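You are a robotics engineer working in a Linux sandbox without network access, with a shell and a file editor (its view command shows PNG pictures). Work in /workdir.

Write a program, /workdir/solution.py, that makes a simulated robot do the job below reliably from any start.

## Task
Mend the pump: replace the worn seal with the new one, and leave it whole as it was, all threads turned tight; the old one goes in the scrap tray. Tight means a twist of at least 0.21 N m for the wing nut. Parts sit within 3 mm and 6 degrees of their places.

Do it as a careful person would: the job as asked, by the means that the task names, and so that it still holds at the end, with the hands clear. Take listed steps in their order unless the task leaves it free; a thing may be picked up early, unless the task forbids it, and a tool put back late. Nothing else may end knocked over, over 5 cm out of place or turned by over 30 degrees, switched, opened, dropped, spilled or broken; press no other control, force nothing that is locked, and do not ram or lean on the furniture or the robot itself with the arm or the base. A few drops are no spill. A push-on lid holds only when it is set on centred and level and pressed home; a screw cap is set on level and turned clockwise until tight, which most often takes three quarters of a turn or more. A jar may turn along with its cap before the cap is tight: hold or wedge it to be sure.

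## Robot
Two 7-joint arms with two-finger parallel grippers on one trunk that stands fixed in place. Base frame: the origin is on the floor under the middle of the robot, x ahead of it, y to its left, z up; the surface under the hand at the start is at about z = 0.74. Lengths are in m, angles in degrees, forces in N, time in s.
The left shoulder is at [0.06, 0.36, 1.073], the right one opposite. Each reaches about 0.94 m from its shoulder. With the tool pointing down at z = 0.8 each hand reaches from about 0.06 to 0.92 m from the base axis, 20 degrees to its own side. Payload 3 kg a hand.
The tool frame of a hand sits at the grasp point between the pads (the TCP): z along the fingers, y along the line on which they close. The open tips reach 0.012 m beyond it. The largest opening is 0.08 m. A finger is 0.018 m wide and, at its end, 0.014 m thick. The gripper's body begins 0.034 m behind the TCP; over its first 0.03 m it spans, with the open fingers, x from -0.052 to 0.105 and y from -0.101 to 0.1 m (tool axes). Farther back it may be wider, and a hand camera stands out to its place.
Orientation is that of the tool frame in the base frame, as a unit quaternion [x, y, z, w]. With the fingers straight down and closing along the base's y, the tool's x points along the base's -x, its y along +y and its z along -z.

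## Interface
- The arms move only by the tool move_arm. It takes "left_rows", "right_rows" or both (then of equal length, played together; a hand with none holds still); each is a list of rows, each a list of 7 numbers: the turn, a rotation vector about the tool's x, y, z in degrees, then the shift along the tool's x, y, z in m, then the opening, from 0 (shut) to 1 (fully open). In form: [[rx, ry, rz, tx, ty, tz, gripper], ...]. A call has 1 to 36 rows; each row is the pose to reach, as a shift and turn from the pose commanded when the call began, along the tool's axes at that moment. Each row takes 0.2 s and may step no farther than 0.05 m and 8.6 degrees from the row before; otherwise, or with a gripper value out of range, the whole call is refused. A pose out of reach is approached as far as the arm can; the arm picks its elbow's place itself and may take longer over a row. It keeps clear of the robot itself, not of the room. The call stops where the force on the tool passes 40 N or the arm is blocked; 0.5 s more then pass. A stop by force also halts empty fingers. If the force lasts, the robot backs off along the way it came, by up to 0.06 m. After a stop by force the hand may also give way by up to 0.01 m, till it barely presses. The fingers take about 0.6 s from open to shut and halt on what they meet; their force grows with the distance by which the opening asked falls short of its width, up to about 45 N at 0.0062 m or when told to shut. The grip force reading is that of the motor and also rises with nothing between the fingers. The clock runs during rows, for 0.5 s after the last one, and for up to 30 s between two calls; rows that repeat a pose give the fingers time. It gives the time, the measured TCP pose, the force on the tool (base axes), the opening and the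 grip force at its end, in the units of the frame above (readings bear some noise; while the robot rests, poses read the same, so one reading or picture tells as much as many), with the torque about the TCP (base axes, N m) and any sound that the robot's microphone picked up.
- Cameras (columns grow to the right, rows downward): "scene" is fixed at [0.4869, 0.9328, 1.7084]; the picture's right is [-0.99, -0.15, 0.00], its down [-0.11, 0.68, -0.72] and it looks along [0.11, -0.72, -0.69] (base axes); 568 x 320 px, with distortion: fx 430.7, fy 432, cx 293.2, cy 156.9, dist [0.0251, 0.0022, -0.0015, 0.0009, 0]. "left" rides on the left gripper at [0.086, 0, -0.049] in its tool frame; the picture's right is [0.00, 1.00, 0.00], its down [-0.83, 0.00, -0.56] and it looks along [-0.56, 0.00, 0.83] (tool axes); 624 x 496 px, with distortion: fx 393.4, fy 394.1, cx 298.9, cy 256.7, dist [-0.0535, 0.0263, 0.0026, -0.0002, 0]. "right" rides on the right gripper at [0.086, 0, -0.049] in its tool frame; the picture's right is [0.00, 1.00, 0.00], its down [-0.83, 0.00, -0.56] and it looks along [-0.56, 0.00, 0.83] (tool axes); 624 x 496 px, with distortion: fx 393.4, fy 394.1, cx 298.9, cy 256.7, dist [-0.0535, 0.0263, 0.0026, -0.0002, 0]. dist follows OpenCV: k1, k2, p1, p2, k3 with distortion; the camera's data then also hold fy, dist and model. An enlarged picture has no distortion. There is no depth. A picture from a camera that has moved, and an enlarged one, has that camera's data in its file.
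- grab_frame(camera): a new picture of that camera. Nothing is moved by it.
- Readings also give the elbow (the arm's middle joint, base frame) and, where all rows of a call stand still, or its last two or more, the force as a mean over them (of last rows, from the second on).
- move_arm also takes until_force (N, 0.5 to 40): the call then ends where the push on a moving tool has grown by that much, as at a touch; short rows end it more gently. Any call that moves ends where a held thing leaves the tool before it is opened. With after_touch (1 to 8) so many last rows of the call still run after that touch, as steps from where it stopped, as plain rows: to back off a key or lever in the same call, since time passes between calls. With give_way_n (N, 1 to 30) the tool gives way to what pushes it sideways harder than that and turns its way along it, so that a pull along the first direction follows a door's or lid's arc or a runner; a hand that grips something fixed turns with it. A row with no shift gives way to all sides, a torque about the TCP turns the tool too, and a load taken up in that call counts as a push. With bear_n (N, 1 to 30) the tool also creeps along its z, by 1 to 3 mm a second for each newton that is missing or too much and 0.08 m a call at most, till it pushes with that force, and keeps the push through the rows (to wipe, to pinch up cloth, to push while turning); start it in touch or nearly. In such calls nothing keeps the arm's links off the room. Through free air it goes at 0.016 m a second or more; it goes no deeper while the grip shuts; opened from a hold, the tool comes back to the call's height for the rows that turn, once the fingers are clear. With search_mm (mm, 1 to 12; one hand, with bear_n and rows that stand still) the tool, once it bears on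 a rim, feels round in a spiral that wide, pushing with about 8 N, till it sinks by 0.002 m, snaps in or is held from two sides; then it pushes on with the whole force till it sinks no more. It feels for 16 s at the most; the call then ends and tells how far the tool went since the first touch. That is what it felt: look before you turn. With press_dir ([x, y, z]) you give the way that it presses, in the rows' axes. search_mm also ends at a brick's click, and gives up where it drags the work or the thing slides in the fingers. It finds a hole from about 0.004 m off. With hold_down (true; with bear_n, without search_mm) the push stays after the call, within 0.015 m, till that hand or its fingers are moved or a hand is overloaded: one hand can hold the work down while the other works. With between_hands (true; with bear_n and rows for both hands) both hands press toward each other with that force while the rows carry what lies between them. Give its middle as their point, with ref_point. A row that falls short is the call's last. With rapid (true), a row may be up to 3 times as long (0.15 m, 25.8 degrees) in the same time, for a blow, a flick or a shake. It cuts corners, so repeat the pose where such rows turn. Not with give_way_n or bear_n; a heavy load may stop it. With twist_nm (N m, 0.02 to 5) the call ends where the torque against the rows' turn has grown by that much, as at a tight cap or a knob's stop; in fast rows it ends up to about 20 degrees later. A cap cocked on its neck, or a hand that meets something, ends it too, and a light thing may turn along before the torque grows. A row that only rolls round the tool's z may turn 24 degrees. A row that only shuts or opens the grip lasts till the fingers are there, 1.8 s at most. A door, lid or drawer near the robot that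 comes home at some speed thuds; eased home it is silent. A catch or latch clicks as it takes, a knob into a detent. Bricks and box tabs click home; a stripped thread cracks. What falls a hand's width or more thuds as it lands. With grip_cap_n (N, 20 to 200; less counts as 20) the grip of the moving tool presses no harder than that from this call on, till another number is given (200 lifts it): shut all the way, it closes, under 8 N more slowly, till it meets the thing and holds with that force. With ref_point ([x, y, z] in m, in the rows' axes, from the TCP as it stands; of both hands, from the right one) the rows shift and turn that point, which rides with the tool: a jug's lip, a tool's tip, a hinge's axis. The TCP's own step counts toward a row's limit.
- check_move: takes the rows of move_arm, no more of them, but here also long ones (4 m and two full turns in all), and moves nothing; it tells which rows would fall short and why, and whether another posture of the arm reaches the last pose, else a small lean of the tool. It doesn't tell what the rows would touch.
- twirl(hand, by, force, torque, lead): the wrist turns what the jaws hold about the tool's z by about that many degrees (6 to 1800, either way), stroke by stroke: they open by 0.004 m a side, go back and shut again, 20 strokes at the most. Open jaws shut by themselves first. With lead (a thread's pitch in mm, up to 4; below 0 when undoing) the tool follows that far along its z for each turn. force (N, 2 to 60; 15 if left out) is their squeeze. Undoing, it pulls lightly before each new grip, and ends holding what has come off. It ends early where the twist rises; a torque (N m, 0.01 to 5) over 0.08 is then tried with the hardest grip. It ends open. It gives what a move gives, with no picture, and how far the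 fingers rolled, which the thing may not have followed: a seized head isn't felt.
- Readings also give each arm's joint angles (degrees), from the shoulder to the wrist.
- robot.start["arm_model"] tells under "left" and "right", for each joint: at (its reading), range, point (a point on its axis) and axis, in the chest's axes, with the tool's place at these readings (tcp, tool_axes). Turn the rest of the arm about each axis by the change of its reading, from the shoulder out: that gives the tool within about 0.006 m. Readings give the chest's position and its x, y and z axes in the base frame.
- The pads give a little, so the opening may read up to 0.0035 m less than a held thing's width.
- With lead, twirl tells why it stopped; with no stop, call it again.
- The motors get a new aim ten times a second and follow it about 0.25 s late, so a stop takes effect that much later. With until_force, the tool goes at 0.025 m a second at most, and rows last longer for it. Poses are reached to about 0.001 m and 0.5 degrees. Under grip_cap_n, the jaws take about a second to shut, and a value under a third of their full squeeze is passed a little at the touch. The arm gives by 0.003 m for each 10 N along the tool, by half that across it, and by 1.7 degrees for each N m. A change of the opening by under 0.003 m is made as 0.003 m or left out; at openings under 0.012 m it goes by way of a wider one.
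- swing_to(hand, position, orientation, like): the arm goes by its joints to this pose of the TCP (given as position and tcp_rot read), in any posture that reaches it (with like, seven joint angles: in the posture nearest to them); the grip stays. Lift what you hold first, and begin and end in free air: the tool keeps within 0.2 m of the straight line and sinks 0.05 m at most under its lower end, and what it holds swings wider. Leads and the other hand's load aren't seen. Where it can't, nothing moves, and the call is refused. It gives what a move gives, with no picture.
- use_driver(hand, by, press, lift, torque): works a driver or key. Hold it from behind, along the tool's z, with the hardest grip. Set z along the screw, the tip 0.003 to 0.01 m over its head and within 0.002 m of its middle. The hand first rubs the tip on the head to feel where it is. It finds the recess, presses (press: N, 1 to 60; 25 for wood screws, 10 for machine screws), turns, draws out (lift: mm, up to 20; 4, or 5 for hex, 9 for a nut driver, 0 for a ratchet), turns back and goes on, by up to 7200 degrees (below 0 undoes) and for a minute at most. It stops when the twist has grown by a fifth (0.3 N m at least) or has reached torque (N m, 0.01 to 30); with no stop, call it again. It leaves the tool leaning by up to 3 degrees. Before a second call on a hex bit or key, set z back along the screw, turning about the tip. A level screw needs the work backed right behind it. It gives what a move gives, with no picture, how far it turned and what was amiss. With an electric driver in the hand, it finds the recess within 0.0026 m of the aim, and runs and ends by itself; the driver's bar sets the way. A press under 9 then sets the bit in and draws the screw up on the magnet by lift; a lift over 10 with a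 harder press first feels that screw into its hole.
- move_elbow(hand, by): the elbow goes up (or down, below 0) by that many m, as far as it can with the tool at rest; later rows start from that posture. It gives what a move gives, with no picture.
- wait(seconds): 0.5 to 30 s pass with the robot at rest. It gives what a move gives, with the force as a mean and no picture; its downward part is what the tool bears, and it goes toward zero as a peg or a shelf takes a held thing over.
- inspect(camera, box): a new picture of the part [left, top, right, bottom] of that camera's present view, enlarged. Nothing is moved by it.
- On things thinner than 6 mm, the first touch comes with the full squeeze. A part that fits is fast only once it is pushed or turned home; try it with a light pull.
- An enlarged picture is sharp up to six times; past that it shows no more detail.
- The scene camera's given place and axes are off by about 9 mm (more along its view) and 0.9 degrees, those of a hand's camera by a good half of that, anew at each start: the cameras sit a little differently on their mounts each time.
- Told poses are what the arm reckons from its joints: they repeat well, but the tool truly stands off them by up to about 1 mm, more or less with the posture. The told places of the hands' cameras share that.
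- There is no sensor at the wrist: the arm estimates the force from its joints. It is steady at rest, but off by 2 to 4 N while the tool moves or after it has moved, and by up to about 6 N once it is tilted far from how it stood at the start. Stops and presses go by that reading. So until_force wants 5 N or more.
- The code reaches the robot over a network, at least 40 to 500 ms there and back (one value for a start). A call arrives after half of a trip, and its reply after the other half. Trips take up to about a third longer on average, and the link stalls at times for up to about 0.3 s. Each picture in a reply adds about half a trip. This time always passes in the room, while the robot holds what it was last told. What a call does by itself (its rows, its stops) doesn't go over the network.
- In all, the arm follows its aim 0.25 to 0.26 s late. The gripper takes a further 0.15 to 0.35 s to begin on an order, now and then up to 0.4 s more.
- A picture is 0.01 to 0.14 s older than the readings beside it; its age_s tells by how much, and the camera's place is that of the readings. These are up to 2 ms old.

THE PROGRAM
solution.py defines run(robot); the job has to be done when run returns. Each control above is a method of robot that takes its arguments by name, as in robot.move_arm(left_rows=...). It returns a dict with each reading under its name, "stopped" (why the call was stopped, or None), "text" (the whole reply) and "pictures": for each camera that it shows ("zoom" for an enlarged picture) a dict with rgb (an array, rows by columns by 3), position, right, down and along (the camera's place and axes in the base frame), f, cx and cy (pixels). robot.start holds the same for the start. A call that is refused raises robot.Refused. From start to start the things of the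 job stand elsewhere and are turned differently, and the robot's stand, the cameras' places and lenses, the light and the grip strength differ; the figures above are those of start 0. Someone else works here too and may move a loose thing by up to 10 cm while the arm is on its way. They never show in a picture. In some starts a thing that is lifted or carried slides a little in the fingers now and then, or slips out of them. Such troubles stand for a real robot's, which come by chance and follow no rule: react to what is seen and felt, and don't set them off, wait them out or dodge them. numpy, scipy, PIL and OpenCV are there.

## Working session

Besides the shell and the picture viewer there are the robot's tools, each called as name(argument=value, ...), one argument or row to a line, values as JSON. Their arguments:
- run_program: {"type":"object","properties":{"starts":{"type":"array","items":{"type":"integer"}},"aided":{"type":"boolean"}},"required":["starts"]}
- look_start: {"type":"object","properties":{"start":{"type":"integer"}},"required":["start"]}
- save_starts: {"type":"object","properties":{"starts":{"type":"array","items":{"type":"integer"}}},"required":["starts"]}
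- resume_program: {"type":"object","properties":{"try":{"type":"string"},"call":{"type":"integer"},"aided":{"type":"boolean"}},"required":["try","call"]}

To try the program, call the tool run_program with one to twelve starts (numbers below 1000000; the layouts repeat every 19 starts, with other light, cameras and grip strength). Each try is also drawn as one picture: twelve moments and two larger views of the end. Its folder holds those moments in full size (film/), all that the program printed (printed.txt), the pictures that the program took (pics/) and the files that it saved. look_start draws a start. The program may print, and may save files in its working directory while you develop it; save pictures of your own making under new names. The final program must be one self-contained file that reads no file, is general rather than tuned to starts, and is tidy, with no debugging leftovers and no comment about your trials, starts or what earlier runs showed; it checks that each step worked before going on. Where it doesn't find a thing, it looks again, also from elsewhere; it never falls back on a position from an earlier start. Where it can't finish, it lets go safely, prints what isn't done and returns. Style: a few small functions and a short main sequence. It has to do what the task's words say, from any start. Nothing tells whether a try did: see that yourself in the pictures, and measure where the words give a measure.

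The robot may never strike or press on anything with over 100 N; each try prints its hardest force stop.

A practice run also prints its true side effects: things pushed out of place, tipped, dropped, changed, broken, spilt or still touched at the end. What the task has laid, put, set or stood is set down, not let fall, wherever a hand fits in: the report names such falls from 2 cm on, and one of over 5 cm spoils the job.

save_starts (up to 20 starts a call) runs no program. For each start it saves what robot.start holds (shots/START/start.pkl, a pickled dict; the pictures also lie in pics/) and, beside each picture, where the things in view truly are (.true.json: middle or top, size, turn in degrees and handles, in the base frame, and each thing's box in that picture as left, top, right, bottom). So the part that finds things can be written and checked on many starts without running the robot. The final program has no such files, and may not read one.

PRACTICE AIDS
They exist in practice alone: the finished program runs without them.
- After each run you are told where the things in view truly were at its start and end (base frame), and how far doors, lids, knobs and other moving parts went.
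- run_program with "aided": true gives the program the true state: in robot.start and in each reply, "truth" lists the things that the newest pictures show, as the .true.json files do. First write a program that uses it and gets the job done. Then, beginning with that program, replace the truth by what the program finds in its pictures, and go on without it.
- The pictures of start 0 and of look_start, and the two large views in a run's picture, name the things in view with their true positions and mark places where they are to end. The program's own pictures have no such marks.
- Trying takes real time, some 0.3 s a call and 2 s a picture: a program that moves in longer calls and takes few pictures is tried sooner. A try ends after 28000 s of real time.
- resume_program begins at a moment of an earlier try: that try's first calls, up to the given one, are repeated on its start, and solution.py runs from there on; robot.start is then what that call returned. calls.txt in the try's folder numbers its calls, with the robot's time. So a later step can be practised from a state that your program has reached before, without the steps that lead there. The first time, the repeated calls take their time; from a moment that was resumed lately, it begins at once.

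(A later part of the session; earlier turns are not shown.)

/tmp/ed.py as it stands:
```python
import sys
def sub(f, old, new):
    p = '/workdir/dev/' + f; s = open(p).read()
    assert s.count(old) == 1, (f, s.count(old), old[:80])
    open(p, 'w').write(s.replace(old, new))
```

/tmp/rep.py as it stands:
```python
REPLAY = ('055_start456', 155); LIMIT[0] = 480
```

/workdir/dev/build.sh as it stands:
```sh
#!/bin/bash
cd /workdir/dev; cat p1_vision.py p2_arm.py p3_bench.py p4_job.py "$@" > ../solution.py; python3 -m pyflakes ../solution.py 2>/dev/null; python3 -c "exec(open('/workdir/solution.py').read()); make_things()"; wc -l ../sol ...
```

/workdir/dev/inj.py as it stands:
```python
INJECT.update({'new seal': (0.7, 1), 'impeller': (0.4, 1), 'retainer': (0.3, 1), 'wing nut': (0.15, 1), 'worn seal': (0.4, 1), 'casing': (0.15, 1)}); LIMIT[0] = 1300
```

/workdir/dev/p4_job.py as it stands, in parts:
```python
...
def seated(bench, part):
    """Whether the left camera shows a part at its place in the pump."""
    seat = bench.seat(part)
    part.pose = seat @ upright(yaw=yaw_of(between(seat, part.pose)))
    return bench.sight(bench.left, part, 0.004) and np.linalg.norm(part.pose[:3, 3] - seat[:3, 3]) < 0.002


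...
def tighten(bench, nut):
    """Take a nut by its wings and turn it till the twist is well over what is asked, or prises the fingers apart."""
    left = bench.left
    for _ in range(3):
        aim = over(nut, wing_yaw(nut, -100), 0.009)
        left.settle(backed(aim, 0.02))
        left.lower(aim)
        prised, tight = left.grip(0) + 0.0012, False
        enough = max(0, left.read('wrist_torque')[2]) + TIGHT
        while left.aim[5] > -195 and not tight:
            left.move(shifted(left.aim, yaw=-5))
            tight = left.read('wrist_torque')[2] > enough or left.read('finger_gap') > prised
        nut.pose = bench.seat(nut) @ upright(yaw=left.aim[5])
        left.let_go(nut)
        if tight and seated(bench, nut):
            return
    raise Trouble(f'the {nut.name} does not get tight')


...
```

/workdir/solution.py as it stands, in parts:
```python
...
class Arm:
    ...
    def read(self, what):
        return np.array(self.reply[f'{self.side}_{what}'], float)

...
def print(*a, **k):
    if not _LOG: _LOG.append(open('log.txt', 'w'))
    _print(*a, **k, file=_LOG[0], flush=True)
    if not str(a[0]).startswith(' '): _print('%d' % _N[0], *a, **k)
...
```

```bash
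cd /workdir; grep -n "inject\|Trying\|found\|Stopped" runs/061_start504/log.txt | cut -c1-200 | head -60; cat dev/p9_log.py
```

```text
107:inject wing nut 3 at row 3 of 15 [0.729 0.18  0.83 ] thud
108:  110 405s l travel<set_down n15 [0.7286 0.1799 0.8297] [  0.1  -0.  -13.3] F [1.3, -0.9, -0.4] Tz 0.01 gap 0.0  injected
111:Trying again: the wing nut 3 left the fingers
135:found wing nut 3 [765.  86. 765.] tilt 0 in 51 calls TRUE [0.765, 0.086, 0.764] yaw -57.0 tilt 0
136:Trying again: no hand can get at the wing nut 3
160:found wing nut 3 [765.  86. 765.] tilt 0 in 71 calls TRUE [0.765, 0.086, 0.764] yaw -57.0 tilt 0
161:Trying again: no hand can get at the wing nut 3
179:found wing nut 3 [765.  86. 765.] tilt 0 in 65 calls TRUE [0.765, 0.086, 0.764] yaw -57.0 tilt 0
180:Trying again: no hand can get at the wing nut 3
198:found wing nut 3 [765.  86. 765.] tilt 0 in 66 calls TRUE [0.765, 0.086, 0.764] yaw -57.0 tilt 0
199:Trying again: no hand can get at the wing nut 3
217:found wing nut 3 [765.  86. 764.] tilt 0 in 64 calls TRUE [0.765, 0.086, 0.764] yaw -57.0 tilt 0
218:Trying again: no hand can get at the wing nut 3
242:found wing nut 3 [765.  86. 764.] tilt 1 in 73 calls TRUE [0.765, 0.086, 0.764] yaw -57.0 tilt 0
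243:Trying again: no hand can get at the wing nut 3
255:found wing nut 3 [765.  86. 765.] tilt 1 in 62 calls TRUE [0.765, 0.086, 0.764] yaw -57.0 tilt 0
256:Trying again: no hand can get at the wing nut 3
268:found wing nut 3 [765.  86. 765.] tilt 1 in 62 calls TRUE [0.765, 0.086, 0.764] yaw -57.0 tilt 0
269:Trying again: no hand can get at the wing nut 3
281:found wing nut 3 [765.  86. 765.] tilt 0 in 60 calls TRUE [0.765, 0.086, 0.764] yaw -57.0 tilt 0
282:Trying again: no hand can get at the wing nut 3
283:Stopped because too many troubles with the wing nut 3. Not done: remove wing nut 3; remove casing; remove retainer; remove impeller; scrap worn seal; slide_on new seal; slide_on impeller; press_on


# ---- development log, not part of the final program
np.set_printoptions(precision=4, suppress=True, linewidth=200)
import sys as _sys
_N = [0]
_print = print
_LOG = []
def print(*a, **k):
    if not _LOG: _LOG.append(open('log.txt', 'w'))
    _print(*a, **k, file=_LOG[0], flush=True)
    if not str(a[0]).startswith(' '): _print('%d' % _N[0], *a, **k)
import pickle as _pk
REPLAY = None
LIMIT = [1200]
def _read(path):
    out = []
    with open(path + '/log.pkl', 'rb') as f:
        try:
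            while True: out.append(_pk.load(f))
        except EOFError: return out
class _Tape:
    def __init__(self, robot):
        self.robot, self.Refused, self.out = robot, robot.Refused, open('log.pkl', 'wb')
        self.old = _read('/workdir/runs/' + REPLAY[0])[:REPLAY[1] + 1] if REPLAY else []
        self.start = self.call('start', {})
    def call(self, name, k):
        if _N[0] > LIMIT[0]: raise SystemExit('call limit')
        if self.old:
            n0, k0, r = self.old.pop(0)
            if n0 != name: raise SystemExit('replay diverges at %d: %s vs %s' % (_N[0] + 1, n0, name))
            for key in k:
                if key.endswith('rows') and (np.shape(k[key]) != np.shape(k0.get(key)) or np.abs((np.array(k[key]) - k0[key]) * [1, 1, 1, 1000, 1000, 1000, 10]).max() > 0.3): print('  !! replay differs at', _N[0] + 1)
            r = {**r, 'pictures': {c: {**p, 'rgb': cv2.imdecode(p['rgb'], 1)} for c, p in r.get('pictures', {}).items()}}
        else:
            r = self.robot.start if name == 'start' else getattr(self.robot, name)(**k)
        _pk.dump((name, k, {**r, 'pictures': {c: {**p, 'rgb': cv2.imencode('.png', np.asarray(p['rgb']))[1]} for c, p in (r.get('pictures') or {}).items()}}), self.out); self.out.flush()
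        return r
    def __getattr__(self, name): return lambda **k: self.call(name, k)
INJECT = {}
_RNG = []
def _inject(robot, k):
    """Open the fingers in the middle of a carry, as a stand-in for a slip."""
    f = _sys._getframe(2)
    while f and f.f_code.co_name != 'travel': f = f.f_back
    if not f or not f.f_locals['arm'].load: return None
    arm = f.f_locals['arm']; name = arm.load.name.rstrip(' 123')
    if not _RNG: _RNG.append(np.random.default_rng(int(np.asarray(robot.start['pictures']['left']['rgb'])[::7, ::7].sum())))
    rng = _RNG[0]; key = arm.side + '_rows'; rows = [list(r) for r in k[key]]
    p, left = INJECT.get(name, (0, 0))
    if rng.random() >= p or left == 0 or len(rows) < 7: return None
    INJECT[name] = (p, left - 1)
    at = int(rng.integers(0, len(rows) - 4)); rows = rows[:at + 5]
    for row in rows[at:]: row[6] = (arm.load.width + 0.007) / 0.08
    r = robot.move_arm(**{key: rows}); _N[0] += 1
    print('inject %s at row %d of %d' % (arm.load.name, at, len(k[key])), np.round(r[arm.side + '_position'], 3), r.get('heard') or '')
    r = robot.move_arm(**{key: [[0, 0, 0, 0, 0, 0, 0]] * 2})
    return {**r, 'stopped': 'injected'}
class _Proxy:
    def __init__(self, robot): self.robot = _Tape(robot); self.start, self.Refused = self.robot.start, robot.Refused
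    def move_arm(self, **k):
        r = _inject(self.robot, k) or self.robot.move_arm(**k); _N[0] += 1
        s = 'left' if 'left_rows' in k else 'right'; f = _sys._getframe(2); names = []
        while f and len(names) < 2:
            if f.f_code.co_name not in ('play', 'move', 'go', 'call', '<genexpr>'): names.append(f.f_code.co_name)
            f = f.f_back
        q = Rotation.from_quat(r[s + '_tcp_rot']).as_matrix(); P = np.eye(4); P[:3, :3] = q
        print('  %d %.0fs %s %s n%d' % (_N[0], r['clock'], s[0], '<'.join(names), len(k[s + '_rows'])), np.array(r[s + '_position']), aim_of(P, -60 if s == 'left' else 60)[3:].round(1), 'F', r[s + '_wrist_force'], 'Tz', r[s + '_wrist_torque'][2], 'gap', r[s + '_finger_gap'], r.get('heard') or '', (r['stopped'] or '')[:110])
        return r
    def swing_to(self, **k):
        r = self.robot.swing_to(**k); _N[0] += 1
        print('  %d swing err' % _N[0], ((np.array(r[k['hand'] + '_position']) - k['position']) * 1000).round(1), r['stopped'] or '')
        return r
    def check_move(self, **k):
        r = self.robot.check_move(**k); _N[0] += 1
        bad = [r[key] for key in r if key.endswith('would fall short') and r[key]]
        if bad: print('  %d check_move' % _N[0], str(bad)[:150])
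        return r
    def inspect(self, **k):
        r = self.robot.inspect(**k); _N[0] += 1
        _TRUTH['t'] = r.get('truth') or []
        return r
def _p(pose): return '%s yaw %.1f tilt %.0f' % (pose[:3, 3], yaw_of(pose), tilt_of(pose))
_spot = spot
def spot(view, thing, span, *a):
    r = _spot(view, thing, span, *a)
    print('    %d spot %s span %.3f agree %.2f' % (_N[0], thing.name, span, r[0]), _p(r[1]), 'moved', ((r[1][:3, 3] - thing.pose[:3, 3]) * 1000).round(1), _T(thing.name, r[1]))
    return r
_tri = triangulate
def triangulate(views, thing, span, reach, free, calibrate=False):
    p = _tri(views, thing, span, reach, free, calibrate)
    print('    %d' % _N[0], 'calib' if calibrate else 'confirm ' + thing.name, _p(p), *(('mount', views[0].mount[:3, 3] * 1000, turn_of(views[0].mount)) if calibrate else ()), np.round([v.agreement(thing.shape, p) for v in views], 2), '' if calibrate else _T(thing.name, p))
    return p
_scan = scan
def scan(bench, arm, thing, span, askew):
    n = _N[0]; r = _scan(bench, arm, thing, span, askew)
    print('    %d scan %s span %.2f %s tiles %d:' % (_N[0], thing.name, span, 'askew' * askew, _N[0] - n - 1), *('%.2f %s;' % (v.agreement(f.shape, f.pose), _p(f.pose)) for f, v in r))
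    return r
_hunt = hunt
def hunt(bench, thing):
    n = _N[0]; print('  %d hunt %s from' % (n, thing.name), _p(thing.pose)); _hunt(bench, thing)
    print('found %s' % thing.name, (thing.middle * 1000).round(), 'tilt %.0f' % tilt_of(thing.pose), 'in %d calls' % (_N[0] - n), _T(thing.name, thing.pose))
_TRUTH = {}
_refine = refine
def refine(view, thing, pose, free):
    r = _refine(view, thing, pose, free)
    if free == (1, 2): print('    %d held %s agree %.2f' % (_N[0], thing.name, r[0]), _p(r[1]), _T(thing.name, _TRUTH['tool']))
    return r
_ch = Arm.check_hold
def _check_hold(self):
    _TRUTH['tool'] = self.pose(); h = self.hold; _ch(self); d = between(h, self.hold)
    print('    %d hold changed' % _N[0], (d[:3, 3] * 1000).round(2), 'yaw %.1f' % yaw_of(d))
Arm.check_hold = _check_hold
def _T(name, pose):
    c = [t for t in _TRUTH.get('t', []) if 'centre' in t and name.rstrip(' 123') in t['name'] and not (name == 'impeller' and 'retainer' in t['name'])]
    if not c: return ''
    t = min(c, key=lambda t: np.linalg.norm(t['centre'] - pose[:3, 3]))
    return 'TRUE %s yaw %s tilt %s' % (t['centre'], t.get('yaw'), t.get('tilt'))
_cg = choose_grasp
def choose_grasp(bench, thing, first):
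    r = _cg(bench, thing, first)
    print('    %d grasp %s' % (_N[0], thing.name), _p(thing.pose), r[0].side, r[1], 'opening %.4f' % r[2])
    return r
_run = run
def run(robot):
    _run(_Proxy(robot))
```

```bash
cd /workdir; for d in runs/0[2-6]*_start*; do f=$d/log.txt; [ -f $f ] || continue; if ! grep -q "^inject" $f; then grep -H "left the fingers" $f | sed 's/log.txt://' ; fi; done | awk '{print}' | head -80; ls -d runs/0[2-6]*_start* | wc -l
```

```text
runs/037_start0/Trying again: the impeller left the fingers
runs/037_start0/Trying again: the impeller left the fingers
runs/040_start388/Trying again: the impeller left the fingers
runs/040_start389/Trying again: the worn seal left the fingers
runs/040_start390/Trying again: the wing nut 3 left the fingers
runs/040_start390/Trying again: the wing nut 1 left the fingers
runs/040_start390/Trying again: the wing nut 1 left the fingers
runs/040_start390/Trying again: the wing nut 1 left the fingers
runs/040_start390/Trying again: the wing nut 1 left the fingers
runs/040_start390/Trying again: the wing nut 1 left the fingers
runs/040_start390/Trying again: the wing nut 1 left the fingers
runs/040_start392/Trying again: the wing nut 1 left the fingers
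runs/040_start392/Trying again: the impeller left the fingers
runs/043_start12/Trying again: the impeller left the fingers
runs/044_start12/Trying again: the impeller left the fingers
runs/044_start12/Trying again: the impeller left the fingers
runs/044_start12/Trying again: the impeller left the fingers
runs/044_start12/Trying again: the impeller left the fingers
runs/045_start12/Trying again: the impeller left the fingers
runs/046_start412/Trying again: the wing nut 1 left the fingers
runs/047_start422/Trying again: the wing nut 3 left the fingers
runs/047_start430/Trying again: the impeller left the fingers
runs/055_start456/Trying again: the impeller left the fingers
runs/056_start456/Trying again: the impeller left the fingers
runs/056_start456/Trying again: the impeller left the fingers
runs/056_start456/Trying again: the impeller left the fingers
runs/057_start456/Trying again: the impeller left the fingers
runs/057_start456/Trying again: the impeller left the fingers
runs/058_start462/Trying again: the impeller left the fingers
runs/059_start473/Trying again: the impeller left the fingers
runs/059_start474/Trying again: the wing nut 2 left the fingers
runs/059_start477/Trying again: the impeller left the fingers
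runs/060_start485/Trying again: the impeller left the fingers
runs/060_start486/Trying again: the wing nut 2 left the fingers
210
```

```bash
cd /workdir; sed -n 112,215p runs/061_start497/log.txt | cut -c1-250; ls runs/061_start497/pics | tail -3; ls runs/061_start497/film
```

```text
  114 410s l travel<take n9 [0.6764 0.1086 0.8938] [ -0.   -0.1 -19.8] F [0.3, 0.0, -0.1] Tz 0.07 gap 0.0441  
    115 spot casing span 0.008 agree 0.55 [0.6752 0.1094 0.7935] yaw 0.2 tilt 0 moved [-1.1  0.3  0. ] TRUE [0.676, 0.11, 0.823] yaw -90.0 tilt 0
  116 412s l settle<take n2 [0.6752 0.1095 0.8653] [ -0.   -0.1 -19.8] F [0.9, 0.3, 0.5] Tz 0.03 gap 0.0441  
  117 swing err [0.1 0.1 0.1] 
  118 416s l lower<take n9 [0.675  0.1092 0.8433] [ -0.1  -0.1 -19.8] F [0.4, 1.5, -0.6] Tz 0.05 gap 0.0441  
  119 418s l grip<take n2 [0.675  0.1098 0.843 ] [ -0.1  -0.1 -19.6] F [0.7, 0.9, -0.5] Tz 0.11 gap 0.035  
  120 421s l lift<pull_off n13 [0.6754 0.1097 0.8916] [ -0.1  -0.1 -19.7] F [-0.3, 0.0, -8.2] Tz -0.02 gap 0.0351  
inject casing at row 3 of 19 [0.6   0.211 0.853] 
  122 425s l travel<set_down n19 [0.5995 0.211  0.853 ] [ -0.1  -0.1 -19.7] F [-0.6, 0.7, 0.0] Tz 0.05 gap 0.0  injected
  123 427s l grip<let_go n2 [0.5995 0.2111 0.853 ] [ -0.1  -0.1 -19.7] F [-0.5, 0.6, 0.0] Tz 0.05 gap 0.0447  
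  124 428s l let_go<travel n3 [0.5994 0.2109 0.9032] [ -0.1  -0.1 -19.7] F [0.5, 0.4, -0.7] Tz -0.02 gap 0.0447  
Trying again: the casing left the fingers
  124 hunt casing from [0.5996 0.2109 0.803 ] yaw 0.3 tilt 0
  125 430s l travel<lookout n6 [0.5255 0.2103 0.992 ] [ 0.3 -0.1 -0.1] F [1.4, -0.1, -0.6] Tz -0.02 gap 0.0797  
    149 scan casing span 0.12  tiles 23: 0.33 [0.536  0.2677 0.7577] yaw 28.6 tilt 19;
  150 456s l travel<travel n11 [0.3611 0.4202 1.0811] [ 0.2  0.1 -0.2] F [0.8, 1.0, -0.9] Tz 0.04 gap 0.0797  
  151 457s l settle<travel n2 [0.3612 0.42   1.0811] [ 0.2  0.2 -0.2] F [0.7, 0.9, -0.9] Tz 0.04 gap 0.0797  
  152 swing err [ 0.  -0.1 -0.2] 
  153 463s l travel<lookout n14 [0.5201 0.2155 0.9311] [-0.2  0.  75. ] F [0.2, 0.0, 0.7] Tz -0.04 gap 0.0797  
    154 confirm casing [0.5332 0.269  0.7661] yaw 32.4 tilt 22 [0.26 0.28] TRUE [0.533, 0.27, 0.774] yaw 134.0 tilt 131
    154 confirm casing [0.5184 0.2501 0.8135] yaw 26.8 tilt 140 [0.22 0.1 ] TRUE [0.533, 0.27, 0.774] yaw 134.0 tilt 131
found casing [534. 269. 776.] tilt 131 in 30 calls TRUE [0.533, 0.27, 0.774] yaw 134.0 tilt 131
    154 grasp casing [0.5235 0.2476 0.7955] yaw 23.0 tilt 131 left [   0.5588    0.2633    0.8426  -22.4976   10.9022 -115.8546] opening 0.0261
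  155 470s l travel<travel n14 [0.3597 0.4197 1.0798] [-0.  -0.1 -0.1] F [-1.1, 1.0, -0.9] Tz 0.01 gap 0.0797  
  156 471s l settle<travel n2 [0.3598 0.4197 1.0798] [ 0.1 -0.1 -0.1] F [-1.2, 1.0, -1.0] Tz 0.02 gap 0.0797  
  157 swing err [-0.1 -0.5 -0.1] 
  158 479s l travel<take n24 [0.5682 0.2824 0.8882] [ -22.4   10.8 -115.9] F [-0.2, 0.5, 1.9] Tz -0.01 gap 0.0259  
    159 spot casing span 0.008 agree 0.62 [0.5239 0.2491 0.7955] yaw 22.5 tilt 131 moved [0.4 1.5 0. ] TRUE [0.533, 0.27, 0.774] yaw 134.0 tilt 131
  160 481s l settle<take n2 [0.5635 0.2731 0.8623] [ -22.2   11.1 -116.4] F [0.0, -0.4, 0.0] Tz -0.14 gap 0.0259  
  161 swing err [0.2 0.1 0.1] 
  162 485s l lower<take n9 [0.5591 0.2648 0.8429] [ -22.3   11.  -116.4] F [-0.2, 1.2, 0.9] Tz 0.15 gap 0.0259  
  163 486s l grip<take n2 [0.5593 0.2648 0.8428] [ -22.3   11.  -116.4] F [1.1, 0.8, 0.3] Tz 0.02 gap 0.0  
  164 488s l grip<let_go n2 [0.5592 0.2647 0.8428] [ -22.3   11.  -116.4] F [1.0, 0.8, 0.5] Tz 0.02 gap 0.0447  
  165 489s l let_go<take n3 [0.5685 0.283  0.8882] [ -22.3   11.  -116.4] F [-0.3, 0.2, 0.2] Tz -0.1 gap 0.0447  
Trying again: the fingers missed the casing
  165 hunt casing from [0.5239 0.2491 0.7955] yaw 22.5 tilt 131
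  166 495s l travel<lookout n24 [0.4599 0.2703 0.9919] [0.  0.1 0. ] F [0.4, 0.5, -0.4] Tz -0.05 gap 0.0797  
    180 scan casing span 0.12  tiles 13: 0.67 [0.5178 0.241  0.7954] yaw 8.6 tilt 131;
  181 509s l travel<lookout n14 [0.522  0.2157 0.9309] [-0.1  0.1 74.9] F [0.4, 0.0, 0.6] Tz 0.08 gap 0.0797  
    182 confirm casing [0.518  0.2408 0.7947] yaw 8.7 tilt 131 [0.66 0.75] TRUE [0.532, 0.259, 0.774] yaw 119.0 tilt 131
    182 confirm casing [0.5369 0.2705 0.7627] yaw 6.3 tilt 47 [0.08 0.21] TRUE [0.532, 0.259, 0.774] yaw 119.0 tilt 131
found casing [534. 259. 775.] tilt 131 in 17 calls TRUE [0.532, 0.259, 0.774] yaw 119.0 tilt 131
    182 grasp casing [0.5179 0.2408 0.7948] yaw 8.8 tilt 131 left [   0.556     0.247     0.8419  -18.9894   16.2604 -130.5731] opening 0.0255
  183 522s l travel<take n36 [0.57   0.2631 0.8874] [ -18.7   16.3 -130.8] F [0.0, -0.3, -0.3] Tz -0.09 gap 0.0253  
    184 spot casing span 0.008 agree 0.62 [0.5175 0.2409 0.7948] yaw 8.8 tilt 131 moved [-0.4  0.   0. ] TRUE [0.532, 0.259, 0.774] yaw 119.0 tilt 131
  185 525s l settle<take n2 [0.5617 0.2541 0.8618] [ -18.7   16.3 -130.6] F [-0.3, -0.7, -0.4] Tz 0.0 gap 0.0253  
  186 swing err [0.1 0.  0.2] 
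  187 528s l lower<take n9 [0.5549 0.2469 0.8416] [ -18.7   16.3 -130.6] F [-0.4, 0.2, 1.0] Tz 0.02 gap 0.0253  
  188 529s l grip<take n2 [0.5553 0.2464 0.8418] [ -19.3   16.2 -130.7] F [0.0, 1.0, 0.9] Tz 0.08 gap 0.0  stopped in row 2 (left hand): the held thing left the tool; the commanded pose is now the measured one
  189 531s l grip<let_go n2 [0.5554 0.2465 0.8417] [ -19.2   16.3 -130.7] F [0.0, 1.0, 0.4] Tz 0.08 gap 0.0448  
  190 532s l let_go<take n3 [0.569  0.2628 0.887 ] [ -19.3   16.2 -130.7] F [-0.4, 0.1, -0.2] Tz -0.19 gap 0.0448  
Trying again: the fingers missed the casing
  190 hunt casing from [0.5175 0.2409 0.7948] yaw 8.8 tilt 131
  191 538s l travel<lookout n26 [0.4583 0.2592 0.9915] [ 0.1 -0.1 -0.1] F [-0.1, 0.3, -1.0] Tz 0.07 gap 0.0798  
    206 scan casing span 0.12  tiles 14: 0.65 [0.507  0.2361 0.7953] yaw -6.8 tilt 130;
  207 554s l travel<lookout n14 [0.5156 0.2059 0.9321] [-0.  -0.2 75. ] F [0.6, 0.2, 0.4] Tz 0.14 gap 0.0798  
    208 confirm casing [0.5076 0.2359 0.7944] yaw -6.6 tilt 131 [0.64 0.76] TRUE [0.526, 0.249, 0.774] yaw 104.0 tilt 131
    208 confirm casing [0.5249 0.2506 0.7729] yaw -1.7 tilt 45 [0.12 0.24] TRUE [0.526, 0.249, 0.774] yaw 104.0 tilt 131
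found casing [528. 249. 775.] tilt 131 in 18 calls TRUE [0.526, 0.249, 0.774] yaw 104.0 tilt 131
    208 grasp casing [0.5076 0.236  0.7943] yaw -6.5 tilt 131 left [   0.5465    0.2317    0.8412   -8.3337   23.5701 -160.5278] opening 0.0256
  209 562s l travel<travel n14 [0.3603 0.4202 1.0801] [ 0.2 -0.1 -0.2] F [0.3, 0.1, -0.8] Tz 0.07 gap 0.0798  
  210 563s l settle<travel n2 [0.3604 0.4201 1.08  ] [ 0.3 -0.1 -0.1] F [0.1, 0.0, -0.8] Tz 0.07 gap 0.0798  
  211 swing err [0.3 0.6 0. ] 
  212 571s l travel<take n30 [0.5664 0.2388 0.8861] [  -8.3   23.4 -160.6] F [-0.8, 0.6, 1.2] Tz 0.02 gap 0.0251  
    213 spot casing span 0.008 agree 0.63 [0.5068 0.235  0.7943] yaw -7.0 tilt 131 moved [-0.8 -1.   0. ] TRUE [0.526, 0.249, 0.774] yaw 104.0 tilt 131
  214 574s l settle<take n2 [0.5545 0.2338 0.8616] [  -8.1   23.5 -161. ] F [0.3, 0.5, 1.1] Tz -0.06 gap 0.0251  
  215 swing err [0.2 0.3 0.4] 
  216 577s l lower<take n9 [0.5459 0.2308 0.8413] [  -8.1   23.5 -161. ] F [-0.4, 0.7, 1.1] Tz 0.11 gap 0.0251  
  217 579s l grip<take n2 [0.546  0.231  0.8417] [  -8.    23.6 -160.9] F [-0.7, 1.5, 2.1] Tz 0.06 gap 0.0158  
  218 580s l pick<remove n3 [0.5552 0.2335 0.8639] [  -8.1   23.4 -161.1] F [-1.1, 0.4, 0.3] Tz -0.09 gap 0.0  stopped in row 3 (left hand): the held thing left the tool; the commanded pose is now the measured one
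  219 582s l grip<let_go n2 [0.5552 0.2338 0.8635] [  -8.1   23.5 -161. ] F [-1.2, 0.8, 0.1] Tz -0.03 gap 0.0448  
  220 583s l let_go<pick n3 [0.5754 0.2409 0.9094] [  -8.1   23.5 -161. ] F [-0.1, 0.0, -0.6] Tz -0.16 gap 0.0448  
Trying again: the casing left the fingers
  220 hunt casing from [0.5166 0.2382 0.8168] yaw -7.1 tilt 131
  221 590s l travel<lookout n30 [0.4625 0.2511 0.9917] [-0.3  0.2  0.2] F [0.4, 0.9, -0.8] Tz -0.08 gap 0.0798  
    235 scan casing span 0.12  tiles 13: 0.41 [0.5306 0.2755 0.7254] yaw -148.5 tilt 13;
  236 607s l travel<lookout n14 [0.515  0.2262 0.9315] [ 0.   0.3 75. ] F [-0.6, 0.1, 0.1] Tz 0.05 gap 0.0798  
    237 confirm casing [0.5372 0.2761 0.7157] yaw -146.0 tilt 11 [0.32 0.07] TRUE [0.523, 0.266, 0.774] yaw 102.0 tilt 131
    237 confirm casing [0.5139 0.264  0.788 ] yaw -152.6 tilt 162 [0.32 0.07] TRUE [0.523, 0.266, 0.774] yaw 102.0 tilt 131
  238 618s l travel<lookout n27 [0.5267 0.3141 0.9314] [ -0.2   0.1 -89.8] F [0.6, -0.1, -0.4] Tz 0.05 gap 0.0798  
    239 confirm casing [0.5196 0.2744 0.7411] yaw -149.8 tilt 15 [0.23 0.05] TRUE [0.523, 0.266, 0.774] yaw 102.0 tilt 131
    239 confirm casing [0.517  0.2654 0.778 ] yaw -154.8 tilt 173 [0.29 0.12] TRUE [0.523, 0.266, 0.774] yaw 102.0 tilt 131
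  240 624s l travel<lookout n5 [0.537  0.3262 0.9916] [ -0.1   0.1 -89.8] F [-0.3, 0.0, -0.6] Tz -0.05 gap 0.0798  
    254 scan casing span 0.12  tiles 13:
  255 641s l travel<lookout n16 [0.4617 0.2506 0.9919] [ 0.  -0.1  0.2] F [-0.3, -0.2, -0.6] Tz 0.09 gap 0.0798  
    269 scan casing span 0.12 askew tiles 13: 0.33 [0.5238 0.2651 0.754 ] yaw 22.8 tilt 30; 0.36 [0.5256 0.2637 0.7626] yaw 144.6 tilt 26; 0.31 [0.6082 0.1436 0.8245] yaw -149.5 tilt 136;
  270 779s l travel<lookout n14 [0.498  0.2231 0.9312] [ 0.2  0.1 75.2] F [-0.4, 0.2, 0.6] Tz 0.06 gap 0.0798  
    271 confirm casing [0.5232 0.2642 0.7564] yaw 22.8 tilt 30 [0.31 0.06] TRUE [0.523, 0.266, 0.774] yaw 102.0 tilt 131
    271 confirm casing [0.499  0.2655 0.8029] yaw 29.2 tilt 141 [0.43 0.2 ] TRUE [0.523, 0.266, 0.774] yaw 102.0 tilt 131
found casing [524. 265. 775.] tilt 131 in 51 calls TRUE [0.523, 0.266, 0.774] yaw 102.0 tilt 131
    271 grasp casing [0.5004 0.2683 0.795 ] yaw 32.6 tilt 131 left [   0.5347    0.289     0.8392    0.        0.     -188.0426] opening 0.0260
  272 793s l travel<take n36 [0.5318 0.2839 0.8936] [   0.     0.  -167.4] F [-0.9, 0.0, 0.7] Tz 0.08 gap 0.0258  
  273 794s l travel<take n5 [0.5349 0.2887 0.8894] [   0.1   -0.1 -188. ] F [0.9, -1.3, 0.8] Tz 0.04 gap 0.0258  
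    274 spot casing span 0.008 agree 0.72 [0.4997 0.2681 0.795 ] yaw 32.3 tilt 131 moved [-0.8 -0.2  0. ] TRUE [0.523, 0.266, 0.774] yaw 102.0 tilt 131
  275 798s l settle<take n2 [0.5338 0.2884 0.8613] [   0.1    0.1 -188.4] F [-0.3, -0.6, 0.1] Tz -0.02 gap 0.0258  
  276 swing err [-0.2 -0.2  0.2] 
  277 801s l lower<take n9 [0.5339 0.2883 0.8391] [   0.1    0.1 -188.4] F [-0.4, -0.3, 0.4] Tz -0.05 gap 0.0258  
  278 803s l grip<take n2 [0.5339 0.2885 0.8391] [   0.     0.1 -188.4] F [-0.1, 0.2, 0.5] Tz -0.04 gap 0.0167  
  279 804s l pick<remove n3 [0.5346 0.2887 0.8642] [   0.1    0.1 -188.4] F [1.7, -0.6, 0.2] Tz -0.1 gap 0.0  stopped in row 3 (left hand): the held thing left the tool; the commanded pose is now the measured one
  280 806s l grip<let_go n2 [0.5346 0.2885 0.8642] [   0.1    0.1 -188.4] F [1.5, -0.8, 0.2] Tz -0.11 gap 0.0447  
  281 807s l let_go<pick n3 [0.5344 0.2888 0.914 ] [   0.1    0.1 -188.4] F [0.3, 0.1, 1.6] Tz -0.03 gap 0.0447  
Trying again: the casing left the fingers
  281 hunt casing from [0.5001 0.2683 0.82  ] yaw 32.1 tilt 131
  282 814s l travel<lookout n30 [0.4486 0.2654 0.9914] [ 0.   0.  -0.1] F [-0.5, -0.1, 0.3] Tz -0.04 gap 0.0797  
475_zoom.png
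477_zoom.json
477_zoom.png
00_0s.png
01_40s.png
02_81s.png
03_133s.png
04_183s.png
05_263s.png
06_332s.png
07_470s.png
08_579s.png
09_820s.png
10_973s.png
11_1094s.png
```

```bash
cd /workdir; sed -n 28,40p runs/061_start504/log.txt | cut -c1-220; sed -n 100,140p runs/061_start504/log.txt | cut -c1-250; ls runs/061_start504/pics | tail -8
```

```text
  28 72s l travel<travel n17 [0.3621 0.4206 1.0816] [ 0.3  0.3 -0.2] F [-0.7, -1.9, 0.2] Tz -0.02 gap 0.0218  
  29 76s r travel<calibrate_right n15 [ 0.6744 -0.1101  0.96  ] [ 0.2  0.1 80.2] F [-0.9, 0.4, -1.5] Tz 0.04 gap 0.08  
  31 78s r travel<calibrate_right n8 [ 0.5849 -0.0402  0.9596] [ 0.1  0.  49.9] F [-0.1, 1.4, -1.1] Tz 0.05 gap 0.08  
  33 81s r travel<calibrate_right n8 [ 0.5849 -0.0403  0.9597] [-0.   0.1 15.1] F [0.9, 0.1, -1.1] Tz -0.09 gap 0.08  
    34 calib [0.725  0.0602 0.7397] yaw -0.0 tilt 0 mount [-2.6555 -0.8176  3.4021] [-0.2194 -0.3357  0.3621] [0.57 0.61 0.59] 
  35 87s r travel<travel n15 [ 0.3595 -0.42    1.08  ] [0.2 0.1 0. ] F [0.1, -0.1, -0.6] Tz 0.07 gap 0.08  
  36 91s l travel<unscrew n16 [0.7037 0.1059 0.882 ] [ 0.1  0.3 -0.1] F [-1.1, 0.0, 0.0] Tz 0.05 gap 0.0168  
    37 spot wing nut 1 span 0.008 agree 0.69 [0.7037 0.1058 0.8177] yaw 89.9 tilt 0 moved [ 0.2 -0.6  0. ] TRUE [0.703, 0.106, 0.826] yaw -90.0 tilt 0
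  38 97s l travel<take n16 [0.7038 0.1056 0.8819] [  0.1   0.6 -90.3] F [0.6, -1.3, 0.9] Tz -0.01 gap 0.0168  
    39 spot wing nut 1 span 0.008 agree 0.66 [0.7036 0.1062 0.8177] yaw 90.2 tilt 0 moved [-0.1  0.4  0. ] TRUE [0.703, 0.106, 0.826] yaw -90.0 tilt 0
  40 99s l settle<take n2 [0.7035 0.1062 0.8535] [ -0.    0.3 -89.7] F [-0.6, -1.4, -0.3] Tz 0.07 gap 0.0168  
  41 swing err [-0.1  0.1 -0.3] 
  42 102s l lower<take n9 [0.7036 0.1065 0.8317] [ -0.1   0.4 -89.7] F [-0.6, 0.2, -0.4] Tz 0.07 gap 0.0168  
  102 362s l unscrew<remove n23 [0.776  0.06   0.8345] [0.  0.  0.3] F [-1.5, -0.3, 0.9] Tz 0.06 gap 0.0109  
  103 369s l unscrew<remove n23 [0.7764 0.06   0.8358] [-0.2 -0.2  0.3] F [2.5, -4.3, 1.9] Tz -0.04 gap 0.0109  
  104 375s l unscrew<remove n23 [0.7762 0.06   0.8362] [-0.1 -0.   0.1] F [0.1, 0.5, 1.2] Tz 0.07 gap 0.0109  
  105 381s l unscrew<remove n23 [0.7756 0.06   0.8363] [ 0.  -0.1  0. ] F [-0.4, -1.3, -0.5] Tz -0.02 gap 0.0109  
  106 388s l unscrew<remove n23 [0.7765 0.0599 0.8369] [-0.2 -0.1  0.3] F [2.3, -2.9, 0.1] Tz -0.02 gap 0.0109  
  107 394s l unscrew<remove n23 [0.7764 0.0599 0.8374] [-0.1 -0.2  0.5] F [3.3, -3.6, 0.4] Tz -0.08 gap 0.0109  
  108 401s l comes_along<unscrew n24 [0.7764 0.0602 0.8418] [-0.   0.2  0.1] F [0.0, -1.8, -0.6] Tz 0.14 gap 0.0109  
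inject wing nut 3 at row 3 of 15 [0.729 0.18  0.83 ] thud
  110 405s l travel<set_down n15 [0.7286 0.1799 0.8297] [  0.1  -0.  -13.3] F [1.3, -0.9, -0.4] Tz 0.01 gap 0.0  injected
  111 407s l grip<let_go n2 [0.7286 0.1799 0.8297] [  0.1  -0.  -13.3] F [1.4, -1.0, -0.5] Tz 0.02 gap 0.016  
  112 408s l let_go<travel n3 [0.7288 0.1807 0.8793] [  0.1  -0.  -13.3] F [0.5, -0.7, 0.1] Tz -0.04 gap 0.016  
Trying again: the wing nut 3 left the fingers
  112 hunt wing nut 3 from [0.7286 0.1799 0.8157] yaw -13.3 tilt 0
  113 410s l travel<lookout n7 [0.6532 0.1801 0.9896] [ 0.1 -0.  -0.2] F [-1.9, -0.2, 1.1] Tz 0.04 gap 0.0796  
    131 scan wing nut 3 span 0.12  tiles 17: 0.38 [0.7631 0.0765 0.8221] yaw -27.0 tilt 90; 0.37 [0.7693 0.0731 0.8162] yaw -27.8 tilt 90;
  132 449s l travel<lookout n14 [0.7473 0.0259 0.9301] [ 0.   0.  74.9] F [-0.1, -0.5, -0.5] Tz 0.13 gap 0.0796  
    133 confirm wing nut 3 [0.7589 0.0787 0.8267] yaw -27.5 tilt 90 [ 0.38 -0.01] TRUE [0.765, 0.086, 0.764] yaw -57.0 tilt 0
    133 confirm wing nut 3 [0.7713 0.0733 0.7969] yaw -32.6 tilt 84 [0.13 0.1 ] TRUE [0.765, 0.086, 0.764] yaw -57.0 tilt 0
  134 458s l travel<lookout n27 [0.7592 0.1148 0.9299] [  0.1   0.1 -90. ] F [-0.5, -1.8, 1.5] Tz 0.01 gap 0.0796  
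    135 confirm wing nut 3 [0.7656 0.0746 0.8195] yaw -33.2 tilt 87 [0.18 0.05] TRUE [0.765, 0.086, 0.764] yaw -57.0 tilt 0
    135 confirm wing nut 3 [0.7642 0.0759 0.8272] yaw -27.9 tilt 90 [0.3 0. ] TRUE [0.765, 0.086, 0.764] yaw -57.0 tilt 0
  136 467s l travel<lookout n27 [0.7537 0.0231 0.9301] [ 0.  0. 75.] F [-0.9, -1.0, 0.9] Tz 0.15 gap 0.0796  
    137 confirm wing nut 3 [0.7743 0.0705 0.8163] yaw -27.5 tilt 90 [ 0.4  -0.03] TRUE [0.765, 0.086, 0.764] yaw -57.0 tilt 0
    137 confirm wing nut 3 [0.7741 0.0696 0.8078] yaw -45.2 tilt 89 [0.05 0.1 ] TRUE [0.765, 0.086, 0.764] yaw -57.0 tilt 0
  138 476s l travel<lookout n27 [0.7653 0.1117 0.93  ] [ -0.1   0.1 -90. ] F [-0.7, -2.3, -0.4] Tz 0.04 gap 0.0796  
    139 confirm wing nut 3 [0.7781 0.0686 0.8122] yaw -27.5 tilt 90 [0.5  0.06] TRUE [0.765, 0.086, 0.764] yaw -57.0 tilt 0
    139 confirm wing nut 3 [0.7642 0.0752 0.8382] yaw -23.2 tilt 84 [0.06 0.08] TRUE [0.765, 0.086, 0.764] yaw -57.0 tilt 0
  140 482s l travel<lookout n8 [0.7288 0.2557 0.989 ] [ -0.1   0.1 -90. ] F [-1.9, 1.0, 0.7] Tz -0.01 gap 0.0796  
    159 scan wing nut 3 span 0.12  tiles 18: 0.60 [0.7655 0.0856 0.7551] yaw -56.5 tilt 1; 0.43 [0.6902 0.0664 0.8194] yaw -95.2 tilt 87;
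  160 516s l travel<lookout n16 [0.721  0.0861 0.9298] [-0.3 -0.1  0.1] F [-1.0, -2.0, 0.8] Tz 0.06 gap 0.0796  
    161 confirm wing nut 3 [0.7661 0.0839 0.7533] yaw -56.7 tilt 2 [0.6 0. ] TRUE [0.765, 0.086, 0.764] yaw -57.0 tilt 0
    161 confirm wing nut 3 [0.7645 0.0927 0.7712] yaw -70.2 tilt 174 [0.23 0.05] TRUE [0.765, 0.086, 0.764] yaw -57.0 tilt 0
  162 526s l travel<lookout n29 [0.7876 0.1029 0.9369] [  -0.1    0.1 -180. ] F [-1.2, -2.0, -0.3] Tz 0.04 gap 0.0796  
    163 confirm wing nut 3 [0.7649 0.086  0.7561] yaw -56.2 tilt 1 [0.51 0.49] TRUE [0.765, 0.086, 0.764] yaw -57.0 tilt 0
    163 confirm wing nut 3 [0.7651 0.0862 0.7647] yaw -67.1 tilt 177 [0.25 0.25] TRUE [0.765, 0.086, 0.764] yaw -57.0 tilt 0
found wing nut 3 [765.  86. 765.] tilt 0 in 51 calls TRUE [0.765, 0.086, 0.764] yaw -57.0 tilt 0
Trying again: no hand can get at the wing nut 3
  163 hunt wing nut 3 from [0.7651 0.0861 0.7562] yaw -56.4 tilt 0
  164 539s l travel<lookout n29 [0.6901 0.0865 0.9899] [-0.2 -0.1  0.1] F [-1.2, 0.0, -2.3] Tz -0.09 gap 0.0796  
    194 scan wing nut 3 span 0.12  tiles 29: 0.36 [0.7227 0.0777 0.8602] yaw -16.6 tilt 92; 0.33 [0.7884 0.0601 0.807 ] yaw -42.1 tilt 164;
  195 602s l travel<lookout n14 [0.7087 0.0264 0.9301] [-0.   0.3 75. ] F [-0.9, -1.2, 0.5] Tz -0.07 gap 0.0796  
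740_zoom.json
740_zoom.png
741_zoom.json
741_zoom.png
743_zoom.json
743_zoom.png
745_zoom.json
745_zoom.png
```

```bash
cd /workdir/dev; echo "REPLAY = ('061_start499', 125)" > /tmp/rep.py; ./build.sh p9_log.py inj.py /tmp/rep.py; sed -n 120,128p ../runs/061_start499/calls.txt | cut -c1-150
```

```text
1458 ../solution.py
120 354.0 s inspect
121 355.9 s inspect
122 358.0 s inspect
123 360.0 s inspect
124 362.3 s inspect
125 362.9 s inspect
126 368.0 s move_arm
127 368.2 s inspect
128 380.8 s move_arm
```

resume_program(
  try="061_start499",
  call=125,
  aided=true,
)

```text
start 499: the program ran to its end; ended at 1276 s after 432 calls; force stops 0; side effects: none; picture: runs/062_start499/film.png
truly, at the start (base frame, m): new seal middle [0.511, 0.159, 0.747], turned 53.0 degrees; three eared casing middle [0.626, 0.21, 0.823], turned -90.0 degrees; impeller retainer middle [0.625, 0.21, 0.828], turned -90.0 degrees; wing nut middle [0.676, 0.21, 0.826], turned -90.0 degrees; wing nut middle [0.603, 0.256, 0.826], turned -90.0 degrees; wing nut middle [0.603, 0.164, 0.826], turned -90.0 degrees; scrap top [0.62, -0.009, 0.744], turned 46.0 degrees; scrap tray middle [0.62, -0.009, 0.751], turned 46.0 degrees
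truly, at the end (base frame, m): new seal middle [0.625, 0.21, 0.796], turned 36.0 degrees; three eared casing middle [0.626, 0.21, 0.823], turned -89.0 degrees; wing nut middle [0.676, 0.21, 0.826], turned -42.0 degrees; wing nut middle [0.603, 0.256, 0.826], turned 35.0 degrees; wing nut middle [0.603, 0.164, 0.826], turned 18.0 degrees; worn seal middle [0.622, -0.01, 0.751], turned -88.0 degrees; scrap top [0.62, -0.009, 0.744], turned 46.0 degrees
83 inject wing nut 2 at row 0 of 17 [0.561 0.144 0.822] 
86 Trying again: the wing nut 2 left the fingers
135 found wing nut 2 [604. 164. 833.] tilt 0 in 49 calls TRUE [0.603, 0.164, 0.832] yaw 39.0 tilt 0
213 inject impeller at row 10 of 17 [0.465 0.01  0.786] 
216 Trying again: the impeller left the fingers
246 found impeller [519.  85. 749.] tilt 0 in 30 calls TRUE [0.519, 0.085, 0.749] yaw -94.0 tilt 0
280 inject new seal at row 2 of 11 [0.587 0.193 0.857] 
283 Trying again: the new seal left the fingers
320 found new seal [537. 166. 747.] tilt 0 in 37 calls TRUE [0.536, 0.166, 0.747] yaw 49.0 tilt 0
555 The pump is mended and the worn seal is in the tray.
```

```bash
cd /workdir/dev; cat > /tmp/e.py <<'EOF'
exec(open('/tmp/ed.py').read())
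sub('p4_job.py', """            tight = left.read('wrist_torque')[2] > enough or left.read('finger_gap') > prised
""", """            twist = left.read('wrist_torque')[2]
            tight = twist > enough or left.read('finger_gap') > prised
""")
sub('p4_job.py', """        if tight and seated(bench, nut):
            return
""", """        if tight and seated(bench, nut):
            print(f'The {nut.name} is tight, at a twist of {twist:.2f} N m.')
            return
""")
EOF
python3 /tmp/e.py; mkdir -p old/v59; cp p[1-4]*.py old/v59/; ./build.sh; awk 'length>120' ../solution.py | wc -l; grep -n "truth\|open(\|INJECT\|REPLAY" ../solution.py
```

```text
1332 ../solution.py
0
```

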